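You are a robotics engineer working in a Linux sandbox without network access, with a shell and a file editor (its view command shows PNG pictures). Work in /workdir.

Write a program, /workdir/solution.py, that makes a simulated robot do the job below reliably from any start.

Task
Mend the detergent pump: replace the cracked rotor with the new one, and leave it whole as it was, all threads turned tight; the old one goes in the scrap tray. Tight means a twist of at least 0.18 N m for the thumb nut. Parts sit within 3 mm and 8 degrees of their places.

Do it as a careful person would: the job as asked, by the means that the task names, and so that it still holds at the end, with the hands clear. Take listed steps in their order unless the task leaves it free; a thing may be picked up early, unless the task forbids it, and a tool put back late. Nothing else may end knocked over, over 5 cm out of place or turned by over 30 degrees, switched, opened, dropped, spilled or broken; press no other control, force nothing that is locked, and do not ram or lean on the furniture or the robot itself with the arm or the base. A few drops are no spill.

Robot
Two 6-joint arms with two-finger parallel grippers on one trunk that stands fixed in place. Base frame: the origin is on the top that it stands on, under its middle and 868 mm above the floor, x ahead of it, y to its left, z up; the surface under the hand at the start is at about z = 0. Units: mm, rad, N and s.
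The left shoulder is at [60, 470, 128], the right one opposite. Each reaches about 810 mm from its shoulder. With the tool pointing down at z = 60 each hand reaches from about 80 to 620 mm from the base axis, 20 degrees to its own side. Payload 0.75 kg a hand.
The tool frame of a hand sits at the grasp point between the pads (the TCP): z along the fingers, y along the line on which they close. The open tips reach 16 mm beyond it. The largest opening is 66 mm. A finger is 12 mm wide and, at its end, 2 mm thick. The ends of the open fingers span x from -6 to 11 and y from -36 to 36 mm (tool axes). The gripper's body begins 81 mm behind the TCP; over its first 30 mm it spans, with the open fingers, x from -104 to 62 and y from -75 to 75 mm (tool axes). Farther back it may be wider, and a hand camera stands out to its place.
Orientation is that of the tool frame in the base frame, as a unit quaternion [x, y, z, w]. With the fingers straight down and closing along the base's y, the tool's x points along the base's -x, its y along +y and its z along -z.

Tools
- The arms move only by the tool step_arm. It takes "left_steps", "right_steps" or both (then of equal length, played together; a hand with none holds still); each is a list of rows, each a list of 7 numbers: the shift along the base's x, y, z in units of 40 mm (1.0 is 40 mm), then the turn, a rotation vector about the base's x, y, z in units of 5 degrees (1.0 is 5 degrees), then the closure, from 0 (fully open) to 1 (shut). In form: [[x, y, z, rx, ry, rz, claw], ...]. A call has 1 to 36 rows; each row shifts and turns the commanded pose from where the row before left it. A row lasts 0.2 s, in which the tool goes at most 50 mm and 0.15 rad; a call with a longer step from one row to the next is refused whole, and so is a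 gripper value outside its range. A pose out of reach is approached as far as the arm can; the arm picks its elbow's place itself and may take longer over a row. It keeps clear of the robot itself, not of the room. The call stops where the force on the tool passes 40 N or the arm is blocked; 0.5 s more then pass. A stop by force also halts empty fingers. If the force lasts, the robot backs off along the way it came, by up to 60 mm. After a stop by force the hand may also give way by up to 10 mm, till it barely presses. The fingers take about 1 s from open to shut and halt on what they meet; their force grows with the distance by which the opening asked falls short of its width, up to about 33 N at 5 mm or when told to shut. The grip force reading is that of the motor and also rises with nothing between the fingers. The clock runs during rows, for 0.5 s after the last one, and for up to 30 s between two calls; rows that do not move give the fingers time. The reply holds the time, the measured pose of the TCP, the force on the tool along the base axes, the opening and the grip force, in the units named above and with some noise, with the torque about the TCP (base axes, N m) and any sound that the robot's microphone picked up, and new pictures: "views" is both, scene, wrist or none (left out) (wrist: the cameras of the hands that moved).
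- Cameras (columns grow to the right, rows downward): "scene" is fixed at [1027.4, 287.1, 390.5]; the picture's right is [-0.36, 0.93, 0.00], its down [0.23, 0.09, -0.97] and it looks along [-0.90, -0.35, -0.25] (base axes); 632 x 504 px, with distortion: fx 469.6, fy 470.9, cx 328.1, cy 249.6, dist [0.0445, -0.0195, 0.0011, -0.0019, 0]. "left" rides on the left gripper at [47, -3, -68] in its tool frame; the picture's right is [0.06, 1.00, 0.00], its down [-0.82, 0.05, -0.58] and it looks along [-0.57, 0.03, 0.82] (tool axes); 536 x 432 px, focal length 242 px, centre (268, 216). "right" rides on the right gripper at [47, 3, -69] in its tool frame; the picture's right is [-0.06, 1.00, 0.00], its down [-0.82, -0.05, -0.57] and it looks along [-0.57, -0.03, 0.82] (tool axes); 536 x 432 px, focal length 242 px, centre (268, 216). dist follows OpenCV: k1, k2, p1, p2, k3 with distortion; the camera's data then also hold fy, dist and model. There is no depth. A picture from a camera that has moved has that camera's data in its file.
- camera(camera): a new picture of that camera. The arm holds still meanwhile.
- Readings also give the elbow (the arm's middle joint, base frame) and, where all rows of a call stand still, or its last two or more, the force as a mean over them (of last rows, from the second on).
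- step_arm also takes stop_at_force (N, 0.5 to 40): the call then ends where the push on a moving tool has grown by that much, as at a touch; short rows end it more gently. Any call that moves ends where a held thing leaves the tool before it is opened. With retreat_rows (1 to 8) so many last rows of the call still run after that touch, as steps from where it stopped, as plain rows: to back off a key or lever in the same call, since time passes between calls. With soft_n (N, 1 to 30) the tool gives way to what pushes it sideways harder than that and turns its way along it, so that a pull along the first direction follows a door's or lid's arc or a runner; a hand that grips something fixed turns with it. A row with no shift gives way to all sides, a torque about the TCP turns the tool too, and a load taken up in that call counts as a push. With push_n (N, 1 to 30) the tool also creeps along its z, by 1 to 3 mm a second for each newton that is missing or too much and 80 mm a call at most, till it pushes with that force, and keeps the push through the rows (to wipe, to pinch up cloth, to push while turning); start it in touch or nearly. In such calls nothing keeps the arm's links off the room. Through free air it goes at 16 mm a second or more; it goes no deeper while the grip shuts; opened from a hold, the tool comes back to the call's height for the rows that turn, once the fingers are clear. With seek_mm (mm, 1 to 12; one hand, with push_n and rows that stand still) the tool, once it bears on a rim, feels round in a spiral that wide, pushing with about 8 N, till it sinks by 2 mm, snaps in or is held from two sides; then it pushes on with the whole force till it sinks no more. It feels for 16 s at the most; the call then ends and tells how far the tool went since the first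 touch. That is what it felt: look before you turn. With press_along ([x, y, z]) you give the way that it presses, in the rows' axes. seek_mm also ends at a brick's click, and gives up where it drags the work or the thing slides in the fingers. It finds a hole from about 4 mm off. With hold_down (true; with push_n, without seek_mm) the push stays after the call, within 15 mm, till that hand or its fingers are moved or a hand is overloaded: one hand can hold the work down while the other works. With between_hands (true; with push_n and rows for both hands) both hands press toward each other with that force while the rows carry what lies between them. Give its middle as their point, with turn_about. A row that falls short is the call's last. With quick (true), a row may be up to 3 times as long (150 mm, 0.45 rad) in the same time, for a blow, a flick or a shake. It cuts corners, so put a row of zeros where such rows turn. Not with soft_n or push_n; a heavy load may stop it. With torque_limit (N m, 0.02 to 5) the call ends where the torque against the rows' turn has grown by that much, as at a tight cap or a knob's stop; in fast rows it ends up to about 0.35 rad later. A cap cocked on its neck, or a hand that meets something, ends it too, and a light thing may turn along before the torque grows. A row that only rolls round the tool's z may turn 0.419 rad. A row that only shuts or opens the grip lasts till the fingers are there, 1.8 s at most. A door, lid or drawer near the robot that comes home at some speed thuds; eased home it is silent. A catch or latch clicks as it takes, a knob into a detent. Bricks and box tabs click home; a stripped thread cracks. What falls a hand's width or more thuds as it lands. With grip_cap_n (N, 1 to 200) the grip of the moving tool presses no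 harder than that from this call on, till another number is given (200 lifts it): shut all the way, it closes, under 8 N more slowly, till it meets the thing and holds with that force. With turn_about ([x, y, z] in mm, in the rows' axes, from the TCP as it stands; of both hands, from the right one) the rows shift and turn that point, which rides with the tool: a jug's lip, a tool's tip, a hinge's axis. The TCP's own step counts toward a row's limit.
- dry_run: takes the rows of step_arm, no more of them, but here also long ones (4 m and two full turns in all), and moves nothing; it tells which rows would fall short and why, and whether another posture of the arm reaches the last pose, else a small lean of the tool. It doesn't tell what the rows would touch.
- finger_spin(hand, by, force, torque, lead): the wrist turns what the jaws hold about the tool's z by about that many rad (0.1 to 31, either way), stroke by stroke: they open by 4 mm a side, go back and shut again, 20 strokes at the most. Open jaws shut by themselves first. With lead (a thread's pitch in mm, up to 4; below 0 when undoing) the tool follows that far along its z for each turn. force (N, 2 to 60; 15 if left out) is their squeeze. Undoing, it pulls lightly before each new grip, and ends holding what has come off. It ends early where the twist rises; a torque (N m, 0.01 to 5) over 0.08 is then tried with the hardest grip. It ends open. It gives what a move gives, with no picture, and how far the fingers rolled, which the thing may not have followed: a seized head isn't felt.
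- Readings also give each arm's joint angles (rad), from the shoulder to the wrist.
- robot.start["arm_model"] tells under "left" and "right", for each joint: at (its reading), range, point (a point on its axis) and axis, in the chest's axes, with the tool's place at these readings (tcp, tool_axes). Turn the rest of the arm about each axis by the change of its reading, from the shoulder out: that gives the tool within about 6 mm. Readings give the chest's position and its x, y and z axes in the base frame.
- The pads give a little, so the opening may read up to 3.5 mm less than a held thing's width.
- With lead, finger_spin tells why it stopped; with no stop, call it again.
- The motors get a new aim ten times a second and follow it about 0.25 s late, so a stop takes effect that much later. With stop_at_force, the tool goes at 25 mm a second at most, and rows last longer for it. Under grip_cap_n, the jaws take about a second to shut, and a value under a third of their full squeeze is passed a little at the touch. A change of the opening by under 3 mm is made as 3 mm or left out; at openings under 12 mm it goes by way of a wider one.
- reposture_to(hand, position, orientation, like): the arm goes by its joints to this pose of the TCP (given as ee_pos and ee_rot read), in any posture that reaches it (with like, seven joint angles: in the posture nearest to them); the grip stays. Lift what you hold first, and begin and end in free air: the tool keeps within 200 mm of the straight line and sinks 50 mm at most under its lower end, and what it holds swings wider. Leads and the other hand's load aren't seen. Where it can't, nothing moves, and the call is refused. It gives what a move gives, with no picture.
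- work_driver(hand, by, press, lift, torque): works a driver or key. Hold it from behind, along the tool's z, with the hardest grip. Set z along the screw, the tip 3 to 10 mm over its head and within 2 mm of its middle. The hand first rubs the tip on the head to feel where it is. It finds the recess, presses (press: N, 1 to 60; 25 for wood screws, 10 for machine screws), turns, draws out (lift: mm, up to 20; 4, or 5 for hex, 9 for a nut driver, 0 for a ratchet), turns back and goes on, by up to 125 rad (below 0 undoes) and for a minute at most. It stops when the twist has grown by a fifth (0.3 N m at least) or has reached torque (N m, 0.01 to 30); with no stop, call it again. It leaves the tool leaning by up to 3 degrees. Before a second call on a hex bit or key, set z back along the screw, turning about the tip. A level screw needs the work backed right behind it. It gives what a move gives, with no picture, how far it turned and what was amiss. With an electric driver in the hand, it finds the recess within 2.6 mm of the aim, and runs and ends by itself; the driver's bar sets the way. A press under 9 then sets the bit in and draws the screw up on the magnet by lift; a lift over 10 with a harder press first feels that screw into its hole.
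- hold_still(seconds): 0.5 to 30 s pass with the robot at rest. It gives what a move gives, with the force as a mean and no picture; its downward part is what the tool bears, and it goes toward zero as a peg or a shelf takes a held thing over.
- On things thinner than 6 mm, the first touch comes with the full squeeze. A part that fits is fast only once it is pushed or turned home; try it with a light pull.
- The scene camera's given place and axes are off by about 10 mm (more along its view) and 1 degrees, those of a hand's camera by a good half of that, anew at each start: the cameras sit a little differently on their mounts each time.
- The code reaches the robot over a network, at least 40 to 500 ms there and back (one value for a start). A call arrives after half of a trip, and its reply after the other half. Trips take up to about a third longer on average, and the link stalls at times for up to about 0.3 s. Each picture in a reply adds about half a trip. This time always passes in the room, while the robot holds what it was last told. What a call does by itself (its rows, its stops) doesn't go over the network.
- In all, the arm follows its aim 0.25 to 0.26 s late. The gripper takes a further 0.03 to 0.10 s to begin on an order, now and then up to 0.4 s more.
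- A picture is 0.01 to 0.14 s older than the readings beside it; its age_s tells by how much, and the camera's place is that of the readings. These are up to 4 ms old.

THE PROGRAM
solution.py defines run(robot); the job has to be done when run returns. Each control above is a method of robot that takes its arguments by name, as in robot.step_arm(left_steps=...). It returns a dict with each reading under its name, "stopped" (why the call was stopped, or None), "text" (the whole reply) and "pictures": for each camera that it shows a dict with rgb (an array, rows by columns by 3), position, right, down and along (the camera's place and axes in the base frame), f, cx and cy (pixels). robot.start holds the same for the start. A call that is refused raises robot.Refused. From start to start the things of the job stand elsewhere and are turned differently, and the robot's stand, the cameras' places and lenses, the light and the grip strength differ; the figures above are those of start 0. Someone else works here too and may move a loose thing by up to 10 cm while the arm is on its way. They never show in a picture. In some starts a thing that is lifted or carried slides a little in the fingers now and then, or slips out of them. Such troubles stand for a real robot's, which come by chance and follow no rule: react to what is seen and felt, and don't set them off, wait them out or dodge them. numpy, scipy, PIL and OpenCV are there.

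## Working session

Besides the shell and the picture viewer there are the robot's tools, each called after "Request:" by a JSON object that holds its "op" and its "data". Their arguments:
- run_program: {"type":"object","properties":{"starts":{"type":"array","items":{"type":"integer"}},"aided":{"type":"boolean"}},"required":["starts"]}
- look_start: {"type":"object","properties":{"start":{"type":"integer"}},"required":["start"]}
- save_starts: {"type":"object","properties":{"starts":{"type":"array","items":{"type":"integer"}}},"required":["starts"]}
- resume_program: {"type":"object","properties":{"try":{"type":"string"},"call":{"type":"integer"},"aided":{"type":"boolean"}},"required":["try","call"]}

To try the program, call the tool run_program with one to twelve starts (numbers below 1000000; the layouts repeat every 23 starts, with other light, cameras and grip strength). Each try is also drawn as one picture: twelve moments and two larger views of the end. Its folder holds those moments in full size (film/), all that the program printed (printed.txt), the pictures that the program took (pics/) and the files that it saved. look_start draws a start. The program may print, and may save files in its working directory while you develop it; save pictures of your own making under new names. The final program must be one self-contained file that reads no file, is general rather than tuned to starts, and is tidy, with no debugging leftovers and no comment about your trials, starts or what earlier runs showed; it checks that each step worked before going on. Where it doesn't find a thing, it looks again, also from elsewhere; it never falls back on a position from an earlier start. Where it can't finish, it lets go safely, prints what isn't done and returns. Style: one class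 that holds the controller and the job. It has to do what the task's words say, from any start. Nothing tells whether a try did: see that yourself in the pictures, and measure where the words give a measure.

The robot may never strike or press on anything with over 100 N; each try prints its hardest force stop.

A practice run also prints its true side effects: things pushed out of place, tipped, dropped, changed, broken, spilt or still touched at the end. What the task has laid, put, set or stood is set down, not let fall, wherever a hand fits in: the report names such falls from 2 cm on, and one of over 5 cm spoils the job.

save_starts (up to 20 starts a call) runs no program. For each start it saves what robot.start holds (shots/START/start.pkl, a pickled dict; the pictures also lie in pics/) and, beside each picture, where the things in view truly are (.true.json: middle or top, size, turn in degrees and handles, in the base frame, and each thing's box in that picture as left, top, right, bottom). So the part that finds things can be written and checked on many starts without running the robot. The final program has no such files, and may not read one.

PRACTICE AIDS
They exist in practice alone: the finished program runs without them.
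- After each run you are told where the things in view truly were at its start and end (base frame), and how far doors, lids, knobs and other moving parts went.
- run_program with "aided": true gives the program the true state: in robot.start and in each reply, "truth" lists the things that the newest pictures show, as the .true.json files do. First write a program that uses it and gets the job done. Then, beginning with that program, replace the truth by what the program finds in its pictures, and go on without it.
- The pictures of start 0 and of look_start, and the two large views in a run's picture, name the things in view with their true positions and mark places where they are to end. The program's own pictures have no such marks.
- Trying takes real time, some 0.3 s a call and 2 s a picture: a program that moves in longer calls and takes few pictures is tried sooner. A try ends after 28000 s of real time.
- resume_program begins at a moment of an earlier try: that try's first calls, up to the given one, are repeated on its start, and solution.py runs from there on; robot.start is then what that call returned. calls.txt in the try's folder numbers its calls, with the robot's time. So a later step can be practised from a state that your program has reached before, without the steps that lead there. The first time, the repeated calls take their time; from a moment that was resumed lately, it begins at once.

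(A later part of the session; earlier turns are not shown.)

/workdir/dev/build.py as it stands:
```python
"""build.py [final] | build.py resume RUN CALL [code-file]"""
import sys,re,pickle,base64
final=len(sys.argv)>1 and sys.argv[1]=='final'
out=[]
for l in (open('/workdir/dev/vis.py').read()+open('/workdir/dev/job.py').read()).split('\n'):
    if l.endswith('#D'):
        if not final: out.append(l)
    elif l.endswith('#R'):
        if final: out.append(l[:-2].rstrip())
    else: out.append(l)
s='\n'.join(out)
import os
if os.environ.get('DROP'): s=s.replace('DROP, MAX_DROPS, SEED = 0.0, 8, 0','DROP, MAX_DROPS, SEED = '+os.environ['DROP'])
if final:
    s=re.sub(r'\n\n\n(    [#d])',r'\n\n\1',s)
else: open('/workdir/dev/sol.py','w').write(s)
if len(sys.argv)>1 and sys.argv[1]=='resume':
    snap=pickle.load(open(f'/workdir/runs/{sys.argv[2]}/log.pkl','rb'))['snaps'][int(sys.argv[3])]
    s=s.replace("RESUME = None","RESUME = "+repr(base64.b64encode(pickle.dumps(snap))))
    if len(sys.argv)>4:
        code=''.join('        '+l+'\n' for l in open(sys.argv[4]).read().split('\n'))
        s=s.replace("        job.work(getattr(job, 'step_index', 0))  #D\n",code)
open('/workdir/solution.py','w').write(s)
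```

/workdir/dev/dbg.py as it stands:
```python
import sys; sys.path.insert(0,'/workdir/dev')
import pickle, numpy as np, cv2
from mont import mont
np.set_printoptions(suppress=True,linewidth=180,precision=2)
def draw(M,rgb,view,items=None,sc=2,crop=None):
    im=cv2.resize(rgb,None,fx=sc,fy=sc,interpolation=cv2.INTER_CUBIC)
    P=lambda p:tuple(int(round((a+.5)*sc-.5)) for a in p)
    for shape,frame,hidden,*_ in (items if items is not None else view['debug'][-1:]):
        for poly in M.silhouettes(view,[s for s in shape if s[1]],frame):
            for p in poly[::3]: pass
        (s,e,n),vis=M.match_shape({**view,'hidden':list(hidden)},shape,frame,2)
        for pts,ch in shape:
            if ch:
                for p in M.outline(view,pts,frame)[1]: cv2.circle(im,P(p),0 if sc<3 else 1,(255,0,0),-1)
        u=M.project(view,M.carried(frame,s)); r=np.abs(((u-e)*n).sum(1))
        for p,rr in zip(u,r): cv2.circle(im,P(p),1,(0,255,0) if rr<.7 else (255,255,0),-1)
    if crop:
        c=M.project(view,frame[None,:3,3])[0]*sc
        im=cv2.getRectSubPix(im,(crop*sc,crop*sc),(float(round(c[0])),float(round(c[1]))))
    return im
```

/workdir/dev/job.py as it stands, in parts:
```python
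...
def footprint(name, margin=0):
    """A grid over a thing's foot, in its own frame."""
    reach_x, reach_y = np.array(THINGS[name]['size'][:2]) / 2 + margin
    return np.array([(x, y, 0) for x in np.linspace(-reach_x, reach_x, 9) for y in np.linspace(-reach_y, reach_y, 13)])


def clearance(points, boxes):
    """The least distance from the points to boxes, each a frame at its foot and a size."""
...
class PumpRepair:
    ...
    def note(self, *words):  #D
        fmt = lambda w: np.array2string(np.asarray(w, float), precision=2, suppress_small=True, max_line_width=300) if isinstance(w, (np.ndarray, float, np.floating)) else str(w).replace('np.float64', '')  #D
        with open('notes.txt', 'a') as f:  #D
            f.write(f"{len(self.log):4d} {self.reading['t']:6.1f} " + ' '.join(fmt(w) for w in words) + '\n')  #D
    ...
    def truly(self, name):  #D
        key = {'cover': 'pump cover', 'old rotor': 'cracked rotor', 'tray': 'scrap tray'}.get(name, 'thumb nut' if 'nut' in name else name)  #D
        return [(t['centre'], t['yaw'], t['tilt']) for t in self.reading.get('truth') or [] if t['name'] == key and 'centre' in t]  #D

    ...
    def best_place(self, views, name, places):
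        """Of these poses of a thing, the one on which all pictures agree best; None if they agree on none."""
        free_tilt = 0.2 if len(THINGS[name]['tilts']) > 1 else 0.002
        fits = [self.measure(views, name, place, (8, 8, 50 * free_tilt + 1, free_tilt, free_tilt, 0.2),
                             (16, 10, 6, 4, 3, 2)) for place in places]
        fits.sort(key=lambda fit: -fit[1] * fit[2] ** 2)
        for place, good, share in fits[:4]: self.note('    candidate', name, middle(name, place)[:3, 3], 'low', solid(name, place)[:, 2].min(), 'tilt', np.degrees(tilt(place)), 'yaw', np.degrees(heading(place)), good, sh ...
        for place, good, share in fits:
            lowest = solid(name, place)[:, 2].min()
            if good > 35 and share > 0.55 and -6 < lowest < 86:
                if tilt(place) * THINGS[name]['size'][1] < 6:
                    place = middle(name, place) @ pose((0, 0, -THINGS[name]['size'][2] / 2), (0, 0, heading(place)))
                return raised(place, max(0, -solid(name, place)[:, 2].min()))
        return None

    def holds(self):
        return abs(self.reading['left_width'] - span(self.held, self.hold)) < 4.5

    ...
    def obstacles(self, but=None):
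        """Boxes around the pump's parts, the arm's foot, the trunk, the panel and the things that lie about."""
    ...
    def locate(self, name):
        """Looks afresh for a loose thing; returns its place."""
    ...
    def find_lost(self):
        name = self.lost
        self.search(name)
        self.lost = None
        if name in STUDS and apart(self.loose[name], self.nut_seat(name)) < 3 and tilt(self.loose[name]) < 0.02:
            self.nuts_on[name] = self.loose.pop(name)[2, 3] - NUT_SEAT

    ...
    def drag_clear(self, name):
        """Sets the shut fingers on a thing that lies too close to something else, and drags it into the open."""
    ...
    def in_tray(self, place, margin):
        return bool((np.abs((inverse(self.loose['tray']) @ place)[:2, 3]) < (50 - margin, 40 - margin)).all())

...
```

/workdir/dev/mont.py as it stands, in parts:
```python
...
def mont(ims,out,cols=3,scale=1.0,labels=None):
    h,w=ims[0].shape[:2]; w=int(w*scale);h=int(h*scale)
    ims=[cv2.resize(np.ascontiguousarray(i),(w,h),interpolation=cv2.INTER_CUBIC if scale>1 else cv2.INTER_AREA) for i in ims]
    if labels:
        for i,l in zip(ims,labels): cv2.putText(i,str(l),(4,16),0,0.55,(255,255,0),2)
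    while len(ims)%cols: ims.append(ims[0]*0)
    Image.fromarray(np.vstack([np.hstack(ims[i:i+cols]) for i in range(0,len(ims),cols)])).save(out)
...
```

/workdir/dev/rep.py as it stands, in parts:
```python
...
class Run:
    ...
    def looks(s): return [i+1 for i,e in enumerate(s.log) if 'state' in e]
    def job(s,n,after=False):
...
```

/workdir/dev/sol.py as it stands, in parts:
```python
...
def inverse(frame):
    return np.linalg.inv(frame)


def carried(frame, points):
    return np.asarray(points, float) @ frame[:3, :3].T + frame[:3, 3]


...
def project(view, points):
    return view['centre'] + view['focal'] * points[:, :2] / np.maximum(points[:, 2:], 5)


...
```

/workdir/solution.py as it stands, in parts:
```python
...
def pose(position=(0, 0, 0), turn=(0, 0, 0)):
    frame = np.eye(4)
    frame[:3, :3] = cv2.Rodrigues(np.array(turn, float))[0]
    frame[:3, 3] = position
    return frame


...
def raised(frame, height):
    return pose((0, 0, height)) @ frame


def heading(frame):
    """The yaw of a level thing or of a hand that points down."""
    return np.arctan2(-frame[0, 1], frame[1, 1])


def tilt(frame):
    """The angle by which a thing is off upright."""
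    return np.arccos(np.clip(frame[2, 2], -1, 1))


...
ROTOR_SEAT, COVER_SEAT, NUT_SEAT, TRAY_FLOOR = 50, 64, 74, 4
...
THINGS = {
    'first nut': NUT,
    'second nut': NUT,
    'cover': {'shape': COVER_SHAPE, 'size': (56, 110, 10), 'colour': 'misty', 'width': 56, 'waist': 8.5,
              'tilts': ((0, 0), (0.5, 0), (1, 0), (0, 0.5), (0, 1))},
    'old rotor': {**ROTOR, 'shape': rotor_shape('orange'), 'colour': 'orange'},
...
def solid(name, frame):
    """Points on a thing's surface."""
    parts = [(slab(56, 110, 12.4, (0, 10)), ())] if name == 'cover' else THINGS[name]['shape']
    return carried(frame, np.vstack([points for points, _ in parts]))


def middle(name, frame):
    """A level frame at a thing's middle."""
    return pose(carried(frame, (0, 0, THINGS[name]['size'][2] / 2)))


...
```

```bash
cd /workdir; grep -n "def drag_clear\|NEARLY_DOWN" dev/job.py; cat > dev/c1.txt <<'E'
for name in ('cover', 'first nut', 'new rotor'):
    job.locate(name); job.note('BEFORE', name, job.truly(name))
    job.drag_clear(name); job.find_lost()
E
python3 dev/build.py resume 015_start1 267 dev/c1.txt; tail -22 solution.py | cut -c1-150
```

```text
103:NEARLY_DOWN = 3.6                                               # mm; a nut that has just taken stands 6 mm high
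773:    def drag_clear(self, name):
1039:            near_seat = self.nuts_on[nut] < NEARLY_DOWN
1049:        if self.nuts_on[nut] > NEARLY_DOWN:
                print(f"Not done: step {index}: {reason}"); return  #D
                print(f"Not done: {'; '.join(words for words, *_ in steps[index:])} ({reason}).")
                return


DROP, MAX_DROPS, SEED = 0.0, 8, 0  #D
def run(robot):
    import pickle, base64  #D
    RESUME = b'gASVfxwAAAAAAAB9lCiMDG1vZGVsX2FuZ2xlc5SMFm51bXB5Ll9jb3JlLm11bHRpYXJyYXmUjAxfcmVjb25zdHJ1Y3SUk5SMBW51bXB5lIwHbmRhcnJheZSTlEsAhZRDAWKUh5R
    if RESUME:  #D
        job = PumpRepair.__new__(PumpRepair)  #D
        job.__dict__.update(pickle.loads(base64.b64decode(RESUME)), robot=robot, reading=robot.start, log=[], snaps={})  #D
    else:  #D
        job = PumpRepair(robot)  #D
    try:  #D
        for name in ('cover', 'first nut', 'new rotor'):
            job.locate(name); job.note('BEFORE', name, job.truly(name))
            job.drag_clear(name); job.find_lost()
        
    except Exception:  #D
        import traceback; job.note(traceback.format_exc()); print(traceback.format_exc().strip().split('\n')[-1])  #D
    pickle.dump(dict(log=job.log, snaps=job.snaps, start={k: v for k, v in robot.start.items() if k != 'pictures'}, mount=job.given_mount, gains=job.g
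```

Request:
{"op": "resume_program", "data": {"try": "015_start1", "call": 267, "aided": true}}

```text
start 1: the program ran to its end; ended at 500 s after 62 calls; force stops 0; side effects: none; picture: runs/016_start1/film.png
truly, at the start (base frame, mm): new rotor middle [210.0, -16.0, 14.0], turned 31.0 degrees; pump cover middle [270.0, 220.0, 69.0], turned -90.0 degrees; thumb nut middle [270.0, 262.0, 82.0], turned -90.0 degrees; thumb nut middle [270.0, 178.0, 82.0], turned -90.0 degrees; cracked rotor middle [270.0, 220.0, 64.0], turned -90.0 degrees; scrap tray top [206.0, 339.0, 4.0], turned 162.0 degrees; large wooden board middle [554.0, -413.0, 6.0], turned -90.0 degrees; fork middle [540.0, -271.0, 25.0], turned 68.0 degrees; main switch middle [509.0, 446.0, 73.0], turned to 0.0 degrees (shut 0.0, open 90.0); scrap tray middle [206.0, 339.0, 13.0], turned 162.0 degrees; belt switch middle [509.0, 385.0, 73.0], turned to 0.0 degrees (shut 0.0, open 50.0); green wash button middle [509.0, 329.0, 68.0], slid to -0.0 (shut 0.0, open 4.0); fork middle [591.0, -252.0, 22.0], turned 144.0 degrees; red stop button middle [509.0, 287.0, 68.0], slid to -0.0 (shut 0.0, open 4.0)
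truly, at the end (base frame, mm): new rotor middle [240.0, -18.0, 14.0], turned 31.0 degrees; pump cover middle [396.0, 89.0, 5.0], turned -90.0 degrees; thumb nut middle [374.0, 223.0, 8.0], turned 10.0 degrees; thumb nut middle [138.0, 222.0, 8.0], turned 14.0 degrees; cracked rotor middle [205.0, 339.0, 18.0], turned -108.0 degrees; scrap tray top [206.0, 339.0, 4.0], turned 162.0 degrees; large wooden board middle [554.0, -413.0, 6.0], turned -90.0 degrees; fork middle [540.0, -271.0, 25.0], turned 68.0 degrees; fork middle [591.0, -252.0, 22.0], turned 144.0 degrees; scrap tray middle [206.0, 339.0, 13.0], turned 162.0 degrees
truly, parts that move: main switch turns from 0 (shut) to 90 (open) degrees: 0 at the start, 0 to 0 on the way, 0 at the end; belt switch turns from 0 (shut) to 50 (open) degrees: 0 at the start, 0 to 0 on the way, 0 at the end; green wash button slides from 0 (shut) to 4 (open) mm: -0 at the start, -0 to -0 on the way, -0 at the end; red stop button slides from 0 (shut) to 4 (open) mm: -0 at the start, -0 to -0 on the way, -0 at the end
```

```bash
cd /workdir; grep -E "BEFORE|drag|touch|found|!!" runs/016_start1/notes.txt | cut -c1-230
```

```text
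   2  400.2 BEFORE cover [([376.0, 117.0, 5.0], -90.0, 0)]
   2  400.2 drag cover [ 109.04 -103.45   26.43   -0.     -0.     -0.16] [ 17.5  -30.31] room 44.74 [([376.0, 117.0, 5.0], -90.0, 0)]
   7  407.9     touch [ 109.04 -103.45   26.43   -0.     -0.     -0.16] 4 miss [-3.32  2.36 -0.53] [ 0.45  0.39 -0.19] F [-1.3, 1.5, 13.1]
   8  410.8     touch [ 126.45 -133.81   26.43   -0.     -0.     -0.16] 4 miss [-0.02  3.27 -0.43] [0.33 0.39 0.27] F [-3.9, 3.6, 5.8]
  20  429.1 found cover [395.11  87.54   9.24] tilt 6.35 yaw 0.03 rel [ 125.71 -131.28    4.28] [([396.0, 89.0, 5.0], -90.0, 0)]
  22  433.1 BEFORE first nut [([374.0, 223.0, 8.0], 10.0, 0), ([167.0, 223.0, 8.0], 14.0, 0)]
  22  433.1 drag first nut [-99.29   2.93  32.12  -0.    -0.    -0.16] [-35.   0.] room 30.14 [([374.0, 223.0, 8.0], 10.0, 0), ([167.0, 223.0, 8.0], 14.0, 0)]
  29  443.2     touch [-99.29   2.93  32.12  -0.    -0.    -0.16] 4 miss [-2.07  3.99  0.52] [0.36 0.2  0.06] F [-1.2, 2.3, 14.7]
  30  445.7     touch [-134.29    3.03   32.12   -0.     -0.     -0.16] 4 miss [0.83 3.49 0.52] [0.01 0.09 0.17] F [2.2, -2.6, 2.6]
  42  464.7 found first nut [136.94 220.1    8.5 ] tilt 0. yaw 113.39 rel [-132.61    2.16    0.5 ] [([374.0, 223.0, 8.0], 10.0, 0), ([138.0, 222.0, 8.0], 14.0, 0)]
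  44  470.1 BEFORE new rotor [([210.0, -16.0, 14.0], 31.0, 0)]
  44  470.1 drag new rotor [ -58.91 -237.79   44.07   -0.     -0.     -0.16] [35.  0.] room 102.07 [([210.0, -16.0, 14.0], 31.0, 0)]
  49  478.1     touch [ -58.91 -237.79   44.07   -0.     -0.     -0.16] 4 miss [-1.13  0.74  0.26] [ 0.01  0.13 -0.28] F [-0.6, 1.6, 12.1]
  50  480.8     touch [ -23.91 -237.89   44.07   -0.     -0.     -0.16] 4 miss [-7.03 -0.46  0.36] [ 0.23  0.36 -0.74] F [-2.2, 3.2, 4.9]
  62  499.8 found new rotor [237.91 -21.76  14.  ] tilt 0. yaw 120.81 rel [ -32.32 -239.98    0.  ] [([240.0, -18.0, 14.0], 31.0, 0)]
```

```bash
cd /workdir/dev; cat > v11.py <<'E'
from rep import *
ims=[]
def crops(run,lo,hi,k):
    R=Run(run); out=[]
    for n in R.looks():
        if not lo<=n<=hi: continue
        t=[t for t in R.log[n-1].get('truth') or [] if t['name']=='pump cover' and 'centre' in t]
        if not t or R.log[n-1]['held']: continue
        j,v=R.job(n,True); c=carried(inverse(v['camera']),np.array([t[0]['centre']],float)); p=project(v,c)[0]
        if (p>60).all() and p[0]<476 and p[1]<300: out.append((c[0,2],n,p,j.reading['pictures']['left']['rgb'],t[0]['tilt']))
    out.sort(key=lambda o:o[0])
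    for d,n,p,rgb,tl in out[:k]:
        im=cv2.getRectSubPix(rgb,(170,170),(float(round(p[0])),float(round(p[1])))).astype(float)
        im=np.clip((im-np.median(im))*2.5+150,0,255).astype(np.uint8)
        print(run,n,round(d),tl); ims.append(cv2.resize(im,None,fx=2.5,fy=2.5,interpolation=cv2.INTER_CUBIC))
crops('014_start22',300,400,3); crops('016_start1',1,22,3)
mont(ims,'/workdir/dev/m.png',3)
E
cd ..; python3 dev/build.py; cd dev; python3 v11.py
```

```text
014_start22 316 352 180
014_start22 352 353 180
014_start22 334 355 180Traceback (most recent call last):
  File "/workdir/dev/v11.py", line 16, in <module>
    crops('014_start22',300,400,3); crops('016_start1',1,22,3)
                                    ~~~~~^^^^^^^^^^^^^^^^^^^^^
  File "/workdir/dev/v11.py", line 4, in crops
    R=Run(run); out=[]
  File "/workdir/dev/rep.py", line 9, in __init__
    s.start=dict(s.d['start']); s.start['pictures']={'left':s.pic(0)} if 'arm_model' in s.start else {}
                                                            ~~~~~^^^
  File "/workdir/dev/rep.py", line 13, in pic
    j=json.load(open(f'{s.path}/pics/{n:03d}_left.json'))
                ~~~~^^^^^^^^^^^^^^^^^^^^^^^^^^^^^^^^^^^^
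FileNotFoundError: [Errno 2] No such file or directory: '/workdir/runs/016_start1/pics/000_left.json'
```

View /workdir/dev/m.png

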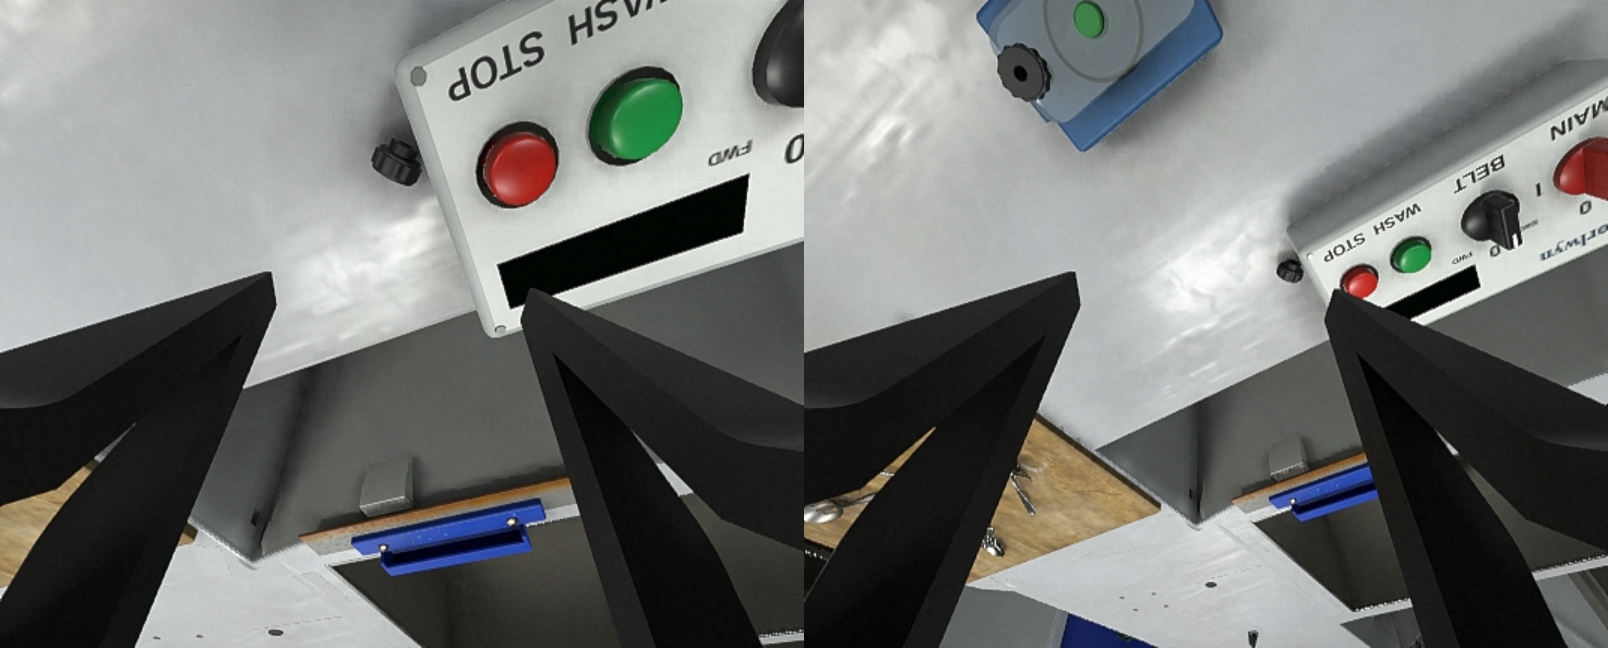

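```bash
cd /workdir/dev; ls ../runs/016_start1/pics | head -4; sed -i "s/s.start\['pictures'\]={'left':s.pic(0)} if 'arm_model' in s.start else {}/s.start['pictures']={'left':s.pic(0)} if os.path.exists(s.path+'\/pics\/000_left.json') else {}/" rep.py; sed -i "s/crops('014_start22',300,400,3)/crops('014_start22',300,400,3)/; s/if not t or R.log\[n-1\]\['held'\]: continue/if not t or R.log[n-1]['held']: continue/; s/(p>60).all() and p\[0\]<476 and p\[1\]<300/(p>20).all() and p[0]<516 and p[1]<400/" v11.py; python3 v11.py
```

```text
309_left.json
309_left.png
311_left.json
311_left.png
014_start22 310 262 180
014_start22 346 262 180
014_start22 328 262 180
016_start1 2 189 0
016_start1 16 197 0
016_start1 18 238 0
```

View /workdir/dev/m.png

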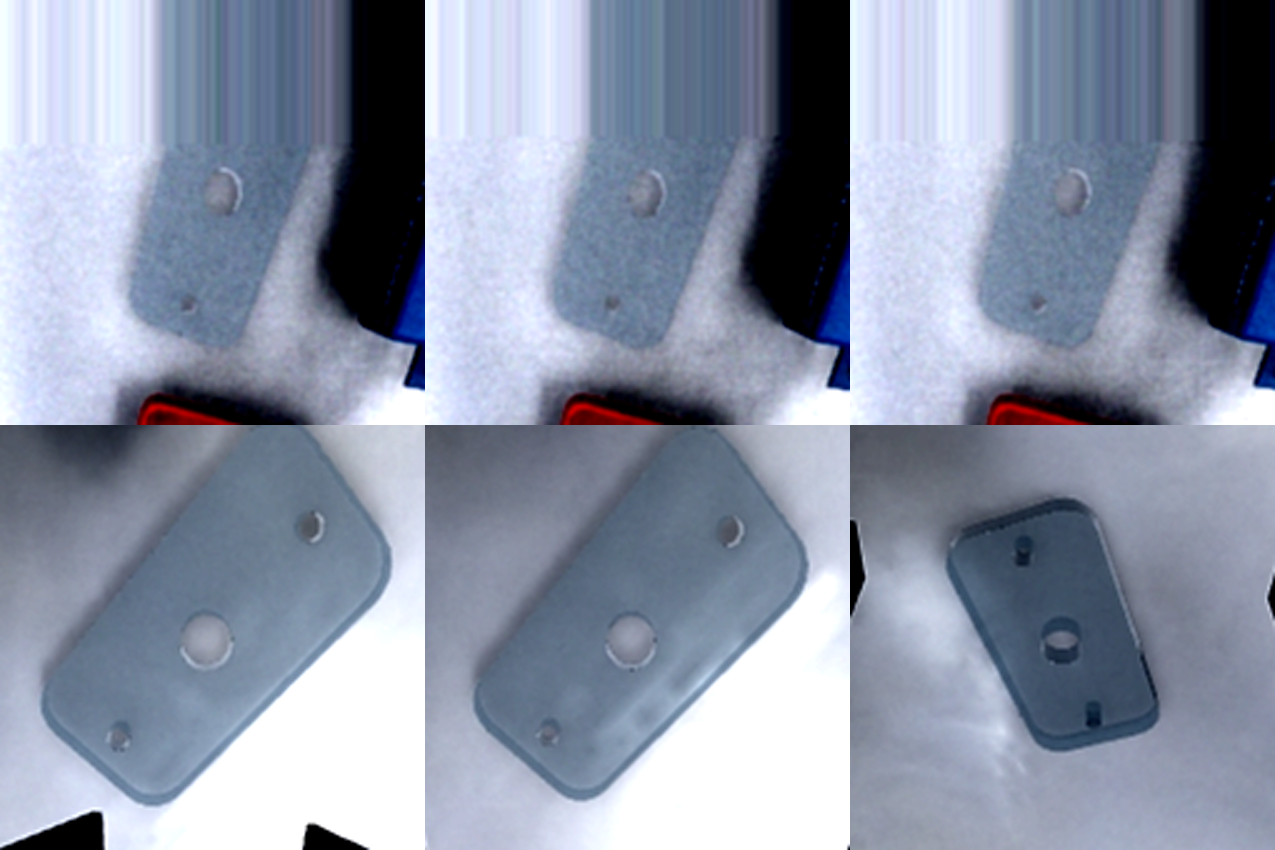

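```bash
cd /workdir; python3 - <<'E'
s=open('dev/job.py').read()
old=s[s.index("            lowest = solid(name, place)[:, 2].min()\n            if good > 35"):s.index("    def holds(self):")]
new='''            if good > 35 and share > 0.55 and -6 < solid(name, place)[:, 2].min() < 86:
                return self.settled(name, place)
        return None

    def settled(self, name, place):
        """A measured pose made to agree with the table: with nothing to lean on, a nearly level thing lies flat."""
        _, length, height = THINGS[name]['size']
        alone = clearance(carried(place, footprint(name)), self.obstacles(but=name)) > 8
        if tilt(place) < (0.3 if alone else 6 / length):
            place = middle(name, place) @ pose((0, 0, -height / 2), (0, 0, heading(place)))
        floor = TRAY_FLOOR if name != 'tray' and self.in_tray(place, 0) else 0
        lowest = solid(name, place)[:, 2].min()
        return raised(place, np.clip(lowest, floor, floor + 1.5 if alone else np.inf) - lowest)

'''
s=s.replace(old,new)
open('dev/job.py','w').write(s)
E
DROP="0.45, 5, 0" python3 dev/build.py; python3 -c "import solution"; grep -n "^DROP" solution.py
```

```text
1568:DROP, MAX_DROPS, SEED = 0.45, 5, 0  #D
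```

Request:
{"op": "run_program", "data": {"starts": [14,15,16,17,18,20,21,22], "aided": true}}

```text
start 14: the program ran to its end; ended at 1197 s after 865 calls; force stops 0; side effects: none; picture: runs/017_start14/film.png
truly, at the start (base frame, mm): new rotor middle [255.0, 76.0, 14.0], turned -23.0 degrees; pump cover middle [270.0, 220.0, 69.0], turned -90.0 degrees; thumb nut middle [270.0, 262.0, 82.0], turned -90.0 degrees; thumb nut middle [270.0, 178.0, 82.0], turned -90.0 degrees; cracked rotor middle [270.0, 220.0, 64.0], turned -90.0 degrees; scrap tray top [260.0, 390.0, 4.0], turned -90.0 degrees; large wooden board middle [554.0, -413.0, 6.0], turned -90.0 degrees; fork middle [540.0, -271.0, 25.0], turned 68.0 degrees; scrap tray middle [260.0, 390.0, 13.0], turned -90.0 degrees; belt switch middle [509.0, 385.0, 73.0], turned to 0.0 degrees (shut 0.0, open 50.0); main switch middle [509.0, 446.0, 73.0], turned to 0.0 degrees (shut 0.0, open 90.0); fork middle [591.0, -252.0, 22.0], turned 144.0 degrees; green wash button middle [509.0, 329.0, 68.0], slid to -0.0 (shut 0.0, open 4.0); red stop button middle [509.0, 287.0, 68.0], slid to -0.0 (shut 0.0, open 4.0)
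truly, at the end (base frame, mm): new rotor middle [270.0, 220.0, 64.0], turned -90.0 degrees; pump cover middle [270.0, 220.0, 69.0], turned -91.0 degrees; thumb nut middle [270.0, 262.0, 82.0], turned -165.0 degrees; thumb nut middle [270.0, 178.0, 82.0], turned 162.0 degrees; cracked rotor middle [260.0, 384.0, 18.0], turned -1.0 degrees; scrap tray top [260.0, 390.0, 4.0], turned -90.0 degrees; large wooden board middle [554.0, -413.0, 6.0], turned -90.0 degrees; scrap tray middle [260.0, 390.0, 13.0], turned -90.0 degrees; red stop button middle [509.0, 287.0, 68.0], slid to -0.0 (shut 0.0, open 4.0); green wash button middle [509.0, 329.0, 68.0], slid to -0.0 (shut 0.0, open 4.0); fork middle [540.0, -271.0, 25.0], turned 68.0 degrees; belt switch middle [509.0, 385.0, 73.0], turned to 0.0 degrees (shut 0.0, open 50.0); fork middle [591.0, -252.0, 22.0], turned 144.0 degrees; main switch middle [509.0, 446.0, 73.0], turned to 0.0 degrees (shut 0.0, open 90.0)
truly, parts that move: belt switch turns from 0 (shut) to 50 (open) degrees: 0 at the start, 0 to 0 on the way, 0 at the end; main switch turns from 0 (shut) to 90 (open) degrees: 0 at the start, 0 to 0 on the way, 0 at the end; green wash button slides from 0 (shut) to 4 (open) mm: -0 at the start, -0 to -0 on the way, -0 at the end; red stop button slides from 0 (shut) to 4 (open) mm: -0 at the start, -0 to -0 on the way, -0 at the end
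467 fit_rotor: the new rotor has been moved

start 15: the program ran to its end; ended at 985 s after 652 calls; force stops 0; side effects: none; picture: runs/017_start15/film.png
truly, at the start (base frame, mm): new rotor middle [278.0, 73.0, 14.0], turned -179.0 degrees; pump cover middle [270.0, 220.0, 69.0], turned -90.0 degrees; thumb nut middle [270.0, 262.0, 82.0], turned -90.0 degrees; thumb nut middle [270.0, 178.0, 82.0], turned -90.0 degrees; cracked rotor middle [270.0, 220.0, 64.0], turned -90.0 degrees; scrap tray top [260.0, 390.0, 4.0], turned -90.0 degrees; large wooden board middle [554.0, -413.0, 6.0], turned -90.0 degrees; scrap tray middle [260.0, 390.0, 13.0], turned -90.0 degrees; belt switch middle [509.0, 385.0, 73.0], turned to 0.0 degrees (shut 0.0, open 50.0); green wash button middle [509.0, 329.0, 68.0], slid to -0.0 (shut 0.0, open 4.0); red stop button middle [509.0, 287.0, 68.0], slid to -0.0 (shut 0.0, open 4.0); main switch middle [509.0, 446.0, 73.0], turned to 0.0 degrees (shut 0.0, open 90.0); fork middle [540.0, -271.0, 25.0], turned 68.0 degrees; fork middle [591.0, -252.0, 22.0], turned 144.0 degrees
truly, at the end (base frame, mm): new rotor middle [270.0, 220.0, 64.0], turned 90.0 degrees; pump cover middle [269.0, 221.0, 69.0], turned -90.0 degrees; thumb nut middle [270.0, 262.0, 82.0], turned 7.0 degrees; thumb nut middle [270.0, 178.0, 82.0], turned 84.0 degrees; cracked rotor middle [258.0, 391.0, 18.0], turned -60.0 degrees; scrap tray top [260.0, 390.0, 4.0], turned -90.0 degrees; large wooden board middle [554.0, -413.0, 6.0], turned -90.0 degrees; scrap tray middle [260.0, 390.0, 13.0], turned -90.0 degrees; red stop button middle [509.0, 287.0, 68.0], slid to -0.0 (shut 0.0, open 4.0); green wash button middle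 [509.0, 329.0, 68.0], slid to -0.0 (shut 0.0, open 4.0); fork middle [540.0, -271.0, 25.0], turned 68.0 degrees; belt switch middle [509.0, 385.0, 73.0], turned to 0.0 degrees (shut 0.0, open 50.0); fork middle [591.0, -252.0, 22.0], turned 144.0 degrees
truly, parts that move: belt switch turns from 0 (shut) to 50 (open) degrees: 0 at the start, 0 to 0 on the way, 0 at the end; green wash button slides from 0 (shut) to 4 (open) mm: -0 at the start, -0 to -0 on the way, -0 at the end; red stop button slides from 0 (shut) to 4 (open) mm: -0 at the start, -0 to -0 on the way, -0 at the end; main switch turns from 0 (shut) to 90 (open) degrees: 0 at the start, 0 to 0 on the way, 0 at the end

start 16: the program ran to its end; ended at 509 s after 351 calls; force stops 0; side effects: none; picture: runs/017_start16/film.png
truly, at the start (base frame, mm): new rotor middle [222.0, 39.0, 14.0], turned -168.0 degrees; pump cover middle [270.0, 220.0, 69.0], turned -90.0 degrees; thumb nut middle [270.0, 262.0, 82.0], turned -90.0 degrees; thumb nut middle [270.0, 178.0, 82.0], turned -90.0 degrees; cracked rotor middle [270.0, 220.0, 64.0], turned -90.0 degrees; scrap tray top [296.0, 361.0, 4.0], turned 49.0 degrees; large wooden board middle [554.0, -413.0, 6.0], turned -90.0 degrees; fork middle [591.0, -252.0, 22.0], turned 144.0 degrees; main switch middle [509.0, 446.0, 73.0], turned to 0.0 degrees (shut 0.0, open 90.0); scrap tray middle [296.0, 361.0, 13.0], turned 49.0 degrees; belt switch middle [509.0, 385.0, 73.0], turned to 0.0 degrees (shut 0.0, open 50.0); green wash button middle [509.0, 329.0, 68.0], slid to -0.0 (shut 0.0, open 4.0); red stop button middle [509.0, 287.0, 68.0], slid to -0.0 (shut 0.0, open 4.0)
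truly, at the end (base frame, mm): new rotor middle [222.0, 39.0, 14.0], turned -168.0 degrees; pump cover middle [270.0, 220.0, 69.0], turned -90.0 degrees; thumb nut middle [-24.0, 301.0, 11.0], turned -19.0 degrees; thumb nut middle [180.0, 212.0, 8.0], turned 27.0 degrees; cracked rotor middle [270.0, 220.0, 64.0], turned -90.0 degrees; scrap tray top [296.0, 361.0, 4.0], turned 49.0 degrees; red stop button middle [509.0, 287.0, 68.0], slid to -0.0 (shut 0.0, open 4.0); scrap tray middle [296.0, 361.0, 13.0], turned 49.0 degrees; green wash button middle [509.0, 329.0, 68.0], slid to -0.0 (shut 0.0, open 4.0); belt switch middle [509.0, 385.0, 73.0], turned to 0.0 degrees (shut 0.0, open 50.0); large wooden board middle [554.0, -413.0, 6.0], turned -90.0 degrees; fork middle [591.0, -252.0, 22.0], turned 144.0 degrees
truly, parts that move: main switch turns from 0 (shut) to 90 (open) degrees: 0 at the start, 0 to 0 on the way, 0 at the end; belt switch turns from 0 (shut) to 50 (open) degrees: 0 at the start, 0 to 0 on the way, 0 at the end; green wash button slides from 0 (shut) to 4 (open) mm: -0 at the start, -0 to -0 on the way, -0 at the end; red stop button slides from 0 (shut) to 4 (open) mm: -0 at the start, -0 to -0 on the way, -0 at the end
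278 remove_nut: the hand did not get to its place
284 remove_nut: the hand did not get to its place
310 remove_nut: the hand did not get to its place
320 remove_nut: the hand did not get to its place
341 remove_nut: the hand did not get to its place
351 remove_nut: the hand did not get to its place
Not done: step 4: the hand did not get to its place

start 17: the program ran to its end; ended at 1190 s after 774 calls; force stops 0; side effects: none; picture: runs/017_start17/film.png
truly, at the start (base frame, mm): new rotor middle [341.0, 105.0, 14.0], turned 167.0 degrees; pump cover middle [220.0, 220.0, 69.0], turned -90.0 degrees; thumb nut middle [220.0, 262.0, 82.0], turned -90.0 degrees; thumb nut middle [220.0, 178.0, 82.0], turned -90.0 degrees; cracked rotor middle [220.0, 220.0, 64.0], turned -90.0 degrees; scrap tray top [134.0, 275.0, 4.0], turned 87.0 degrees; large wooden board middle [504.0, -413.0, 6.0], turned -90.0 degrees; belt switch middle [459.0, 385.0, 73.0], turned to 0.0 degrees (shut 0.0, open 50.0); main switch middle [459.0, 446.0, 73.0], turned to 0.0 degrees (shut 0.0, open 90.0); green wash button middle [459.0, 329.0, 68.0], slid to -0.0 (shut 0.0, open 4.0); red stop button middle [459.0, 287.0, 68.0], slid to -0.0 (shut 0.0, open 4.0); fork middle [490.0, -271.0, 25.0], turned 68.0 degrees; fork middle [541.0, -252.0, 22.0], turned 144.0 degrees; scrap tray middle [134.0, 275.0, 13.0], turned 87.0 degrees
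truly, at the end (base frame, mm): new rotor middle [220.0, 220.0, 64.0], turned 90.0 degrees; pump cover middle [220.0, 221.0, 69.0], turned -90.0 degrees; thumb nut middle [314.0, 37.0, 13.0], turned -64.0 degrees; cracked rotor middle [133.0, 275.0, 18.0], turned -92.0 degrees; scrap tray top [134.0, 275.0, 4.0], turned 87.0 degrees; large wooden board middle [504.0, -413.0, 6.0], turned -90.0 degrees; red stop button middle [459.0, 287.0, 68.0], slid to -0.0 (shut 0.0, open 4.0); fork middle [490.0, -271.0, 25.0], turned 68.0 degrees; green wash button middle [459.0, 329.0, 68.0], slid to -0.0 (shut 0.0, open 4.0); fork middle [541.0, -252.0, 22.0], turned 144.0 degrees; scrap tray middle [134.0, 275.0, 13.0], turned 87.0 degrees; main switch middle [459.0, 446.0, 73.0], turned to 0.0 degrees (shut 0.0, open 90.0)
truly, parts that move: belt switch turns from 0 (shut) to 50 (open) degrees: 0 at the start, 0 to 0 on the way, 0 at the end; main switch turns from 0 (shut) to 90 (open) degrees: 0 at the start, 0 to 0 on the way, 0 at the end; green wash button slides from 0 (shut) to 4 (open) mm: -0 at the start, -0 to -0 on the way, -0 at the end; red stop button slides from 0 (shut) to 4 (open) mm: -0 at the start, -0 to -0 on the way, -0 at the end
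228 remove_nut: the hand met something
248 remove_nut: the second nut has been moved
325 remove_cover: 1 : the held thing left the tool; the co
403 fit_rotor: the new rotor does not go home
492 fit_cover: 4 : the held thing left the tool; the co
611 fit_nut: the first nut has been moved
632 fit_nut: the first nut has been moved
702 fit_nut: 5 : the held thing left the tool; the co
727 fit_nut: the first nut has been moved
749 fit_nut: the first nut has been moved
773 fit_nut: the first nut has been moved
Not done: step 9: the first nut has been moved

start 18: the program ran to its end; ended at 922 s after 687 calls; force stops 0; side effects: none; picture: runs/017_start18/film.png
truly, at the start (base frame, mm): new rotor middle [292.0, 0.0, 14.0], turned -81.0 degrees; pump cover middle [270.0, 220.0, 69.0], turned -90.0 degrees; thumb nut middle [270.0, 262.0, 82.0], turned -90.0 degrees; thumb nut middle [270.0, 178.0, 82.0], turned -90.0 degrees; cracked rotor middle [270.0, 220.0, 64.0], turned -90.0 degrees; scrap tray top [260.0, 390.0, 4.0], turned -90.0 degrees; large wooden board middle [554.0, -413.0, 6.0], turned -90.0 degrees; scrap tray middle [260.0, 390.0, 13.0], turned -90.0 degrees; green wash button middle [509.0, 329.0, 68.0], slid to -0.0 (shut 0.0, open 4.0); belt switch middle [509.0, 385.0, 73.0], turned to 0.0 degrees (shut 0.0, open 50.0); red stop button middle [509.0, 287.0, 68.0], slid to -0.0 (shut 0.0, open 4.0); main switch middle [509.0, 446.0, 73.0], turned to 0.0 degrees (shut 0.0, open 90.0); fork middle [591.0, -252.0, 22.0], turned 144.0 degrees
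truly, at the end (base frame, mm): new rotor middle [270.0, 220.0, 64.0], turned -90.0 degrees; pump cover middle [270.0, 221.0, 69.0], turned -90.0 degrees; thumb nut middle [270.0, 262.0, 82.0], turned 44.0 degrees; thumb nut middle [270.0, 178.0, 82.0], turned 106.0 degrees; cracked rotor middle [259.0, 392.0, 18.0], turned -61.0 degrees; scrap tray top [260.0, 390.0, 4.0], turned -90.0 degrees; large wooden board middle [554.0, -413.0, 6.0], turned -90.0 degrees; scrap tray middle [260.0, 390.0, 13.0], turned -90.0 degrees; red stop button middle [509.0, 287.0, 68.0], slid to -0.0 (shut 0.0, open 4.0); green wash button middle [509.0, 329.0, 68.0], slid to -0.0 (shut 0.0, open 4.0); fork middle [540.0, -271.0, 25.0], turned 68.0 degrees; belt switch middle [509.0, 385.0, 73.0], turned to 0.0 degrees (shut 0.0, open 50.0); fork middle [591.0, -252.0, 22.0], turned 144.0 degrees
truly, parts that move: green wash button slides from 0 (shut) to 4 (open) mm: -0 at the start, -0 to -0 on the way, -0 at the end; belt switch turns from 0 (shut) to 50 (open) degrees: 0 at the start, 0 to 0 on the way, 0 at the end; red stop button slides from 0 (shut) to 4 (open) mm: -0 at the start, -0 to -0 on the way, -0 at the end; main switch turns from 0 (shut) to 90 (open) degrees: 0 at the start, 0 to 0 on the way, 0 at the end

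start 20: the program ran to its end; ended at 1045 s after 655 calls; force stops 0; side effects: none; picture: runs/017_start20/film.png
truly, at the start (base frame, mm): new rotor middle [241.0, 37.0, 14.0], turned 78.0 degrees; pump cover middle [270.0, 220.0, 69.0], turned -90.0 degrees; thumb nut middle [270.0, 262.0, 82.0], turned -90.0 degrees; thumb nut middle [270.0, 178.0, 82.0], turned -90.0 degrees; cracked rotor middle [270.0, 220.0, 64.0], turned -90.0 degrees; scrap tray top [260.0, 390.0, 4.0], turned -90.0 degrees; scrap tray middle [260.0, 390.0, 13.0], turned -90.0 degrees; belt switch middle [509.0, 385.0, 73.0], turned to 0.0 degrees (shut 0.0, open 50.0); green wash button middle [509.0, 329.0, 68.0], slid to -0.0 (shut 0.0, open 4.0); large wooden board middle [554.0, -413.0, 6.0], turned -90.0 degrees; red stop button middle [509.0, 287.0, 68.0], slid to -0.0 (shut 0.0, open 4.0); main switch middle [509.0, 446.0, 73.0], turned to 0.0 degrees (shut 0.0, open 90.0); fork middle [540.0, -271.0, 25.0], turned 68.0 degrees; fork middle [591.0, -252.0, 22.0], turned 144.0 degrees
truly, at the end (base frame, mm): new rotor middle [270.0, 220.0, 64.0], turned 90.0 degrees; pump cover middle [270.0, 220.0, 69.0], turned -90.0 degrees; thumb nut middle [270.0, 262.0, 82.0], turned 170.0 degrees; thumb nut middle [270.0, 178.0, 82.0], turned 88.0 degrees; cracked rotor middle [257.0, 389.0, 18.0], turned -61.0 degrees; scrap tray top [260.0, 390.0, 4.0], turned -90.0 degrees; large wooden board middle [554.0, -413.0, 6.0], turned -90.0 degrees; scrap tray middle [260.0, 390.0, 13.0], turned -90.0 degrees; red stop button middle [509.0, 287.0, 68.0], slid to -0.0 (shut 0.0, open 4.0); green wash button middle [509.0, 329.0, 68.0], slid to -0.0 (shut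 0.0, open 4.0); fork middle [540.0, -271.0, 25.0], turned 68.0 degrees; fork middle [591.0, -252.0, 22.0], turned 144.0 degrees
truly, parts that move: belt switch turns from 0 (shut) to 50 (open) degrees: 0 at the start, 0 to 0 on the way, 0 at the end; green wash button slides from 0 (shut) to 4 (open) mm: -0 at the start, -0 to -0 on the way, -0 at the end; red stop button slides from 0 (shut) to 4 (open) mm: -0 at the start, -0 to -0 on the way, -0 at the end; main switch turns from 0 (shut) to 90 (open) degrees: 0 at the start, 0 to 0 on the way, 0 at the end

start 21: the program ran to its end; ended at 943 s after 570 calls; force stops 0; side effects: none; picture: runs/017_start21/film.png
truly, at the start (base frame, mm): new rotor middle [382.0, 30.0, 14.0], turned 37.0 degrees; pump cover middle [270.0, 220.0, 69.0], turned -90.0 degrees; thumb nut middle [270.0, 262.0, 82.0], turned -90.0 degrees; thumb nut middle [270.0, 178.0, 82.0], turned -90.0 degrees; cracked rotor middle [270.0, 220.0, 64.0], turned -90.0 degrees; scrap tray top [280.0, 352.0, 4.0], turned -15.0 degrees; scrap tray middle [280.0, 352.0, 13.0], turned -15.0 degrees; belt switch middle [509.0, 385.0, 73.0], turned to 0.0 degrees (shut 0.0, open 50.0); large wooden board middle [554.0, -413.0, 6.0], turned -90.0 degrees; green wash button middle [509.0, 329.0, 68.0], slid to -0.0 (shut 0.0, open 4.0); main switch middle [509.0, 446.0, 73.0], turned to 0.0 degrees (shut 0.0, open 90.0); red stop button middle [509.0, 287.0, 68.0], slid to -0.0 (shut 0.0, open 4.0); fork middle [540.0, -271.0, 25.0], turned 68.0 degrees; fork middle [591.0, -252.0, 22.0], turned 144.0 degrees
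truly, at the end (base frame, mm): new rotor middle [270.0, 220.0, 64.0], turned 90.0 degrees; pump cover middle [270.0, 220.0, 69.0], turned -90.0 degrees; thumb nut middle [270.0, 262.0, 82.0], turned -12.0 degrees; thumb nut middle [270.0, 178.0, 82.0], turned 91.0 degrees; cracked rotor middle [278.0, 352.0, 18.0], turned -76.0 degrees; scrap tray top [280.0, 352.0, 4.0], turned -15.0 degrees; scrap tray middle [280.0, 352.0, 13.0], turned -15.0 degrees; large wooden board middle [554.0, -413.0, 6.0], turned -90.0 degrees; red stop button middle [509.0, 287.0, 68.0], slid to -0.0 (shut 0.0, open 4.0); green wash button middle [509.0, 329.0, 68.0], slid to -0.0 (shut 0.0, open 4.0); fork middle [540.0, -271.0, 25.0], turned 68.0 degrees; belt switch middle [509.0, 385.0, 73.0], turned to 0.0 degrees (shut 0.0, open 50.0); fork middle [591.0, -252.0, 22.0], turned 144.0 degrees; main switch middle [509.0, 446.0, 73.0], turned to 0.0 degrees (shut 0.0, open 90.0)
truly, parts that move: belt switch turns from 0 (shut) to 50 (open) degrees: 0 at the start, 0 to 0 on the way, 0 at the end; green wash button slides from 0 (shut) to 4 (open) mm: -0 at the start, -0 to -0 on the way, -0 at the end; main switch turns from 0 (shut) to 90 (open) degrees: 0 at the start, 0 to 0 on the way, 0 at the end; red stop button slides from 0 (shut) to 4 (open) mm: -0 at the start, -0 to -0 on the way, -0 at the end

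start 22: the program ran to its end; ended at 934 s after 672 calls; force stops 0; side effects: none; picture: runs/017_start22/film.png
truly, at the start (base frame, mm): new rotor middle [141.0, 272.0, 14.0], turned 150.0 degrees; pump cover middle [220.0, 220.0, 69.0], turned -90.0 degrees; thumb nut middle [220.0, 262.0, 82.0], turned -90.0 degrees; thumb nut middle [220.0, 178.0, 82.0], turned -90.0 degrees; cracked rotor middle [220.0, 220.0, 64.0], turned -90.0 degrees; scrap tray top [125.0, 73.0, 4.0], turned -5.0 degrees; large wooden board middle [504.0, -413.0, 6.0], turned -90.0 degrees; fork middle [490.0, -271.0, 25.0], turned 68.0 degrees; belt switch middle [459.0, 385.0, 73.0], turned to 0.0 degrees (shut 0.0, open 50.0); green wash button middle [459.0, 329.0, 68.0], slid to -0.0 (shut 0.0, open 4.0); red stop button middle [459.0, 287.0, 68.0], slid to -0.0 (shut 0.0, open 4.0); main switch middle [459.0, 446.0, 73.0], turned to 0.0 degrees (shut 0.0, open 90.0); fork middle [541.0, -252.0, 22.0], turned 144.0 degrees; scrap tray middle [125.0, 73.0, 13.0], turned -5.0 degrees
truly, at the end (base frame, mm): new rotor middle [220.0, 220.0, 64.0], turned 90.0 degrees; pump cover middle [220.0, 219.0, 69.0], turned -90.0 degrees; thumb nut middle [220.0, 262.0, 82.0], turned 101.0 degrees; thumb nut middle [220.0, 178.0, 82.0], turned -87.0 degrees; cracked rotor middle [126.0, 74.0, 18.0], turned -96.0 degrees; scrap tray top [125.0, 73.0, 4.0], turned -5.0 degrees; large wooden board middle [504.0, -413.0, 6.0], turned -90.0 degrees; scrap tray middle [125.0, 73.0, 13.0], turned -5.0 degrees; red stop button middle [459.0, 287.0, 68.0], slid to -0.0 (shut 0.0, open 4.0); fork middle [490.0, -271.0, 25.0], turned 68.0 degrees; green wash button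 middle [459.0, 329.0, 68.0], slid to -0.0 (shut 0.0, open 4.0); fork middle [541.0, -252.0, 22.0], turned 144.0 degrees; belt switch middle [459.0, 385.0, 73.0], turned to 0.0 degrees (shut 0.0, open 50.0); main switch middle [459.0, 446.0, 73.0], turned to 0.0 degrees (shut 0.0, open 90.0)
truly, parts that move: belt switch turns from 0 (shut) to 50 (open) degrees: 0 at the start, 0 to 0 on the way, 0 at the end; green wash button slides from 0 (shut) to 4 (open) mm: -0 at the start, -0 to -0 on the way, -0 at the end; red stop button slides from 0 (shut) to 4 (open) mm: -0 at the start, -0 to -0 on the way, -0 at the end; main switch turns from 0 (shut) to 90 (open) degrees: 0 at the start, 0 to 0 on the way, 0 at the end
549 fit_nut: 4 : the held thing left the tool; the co
```

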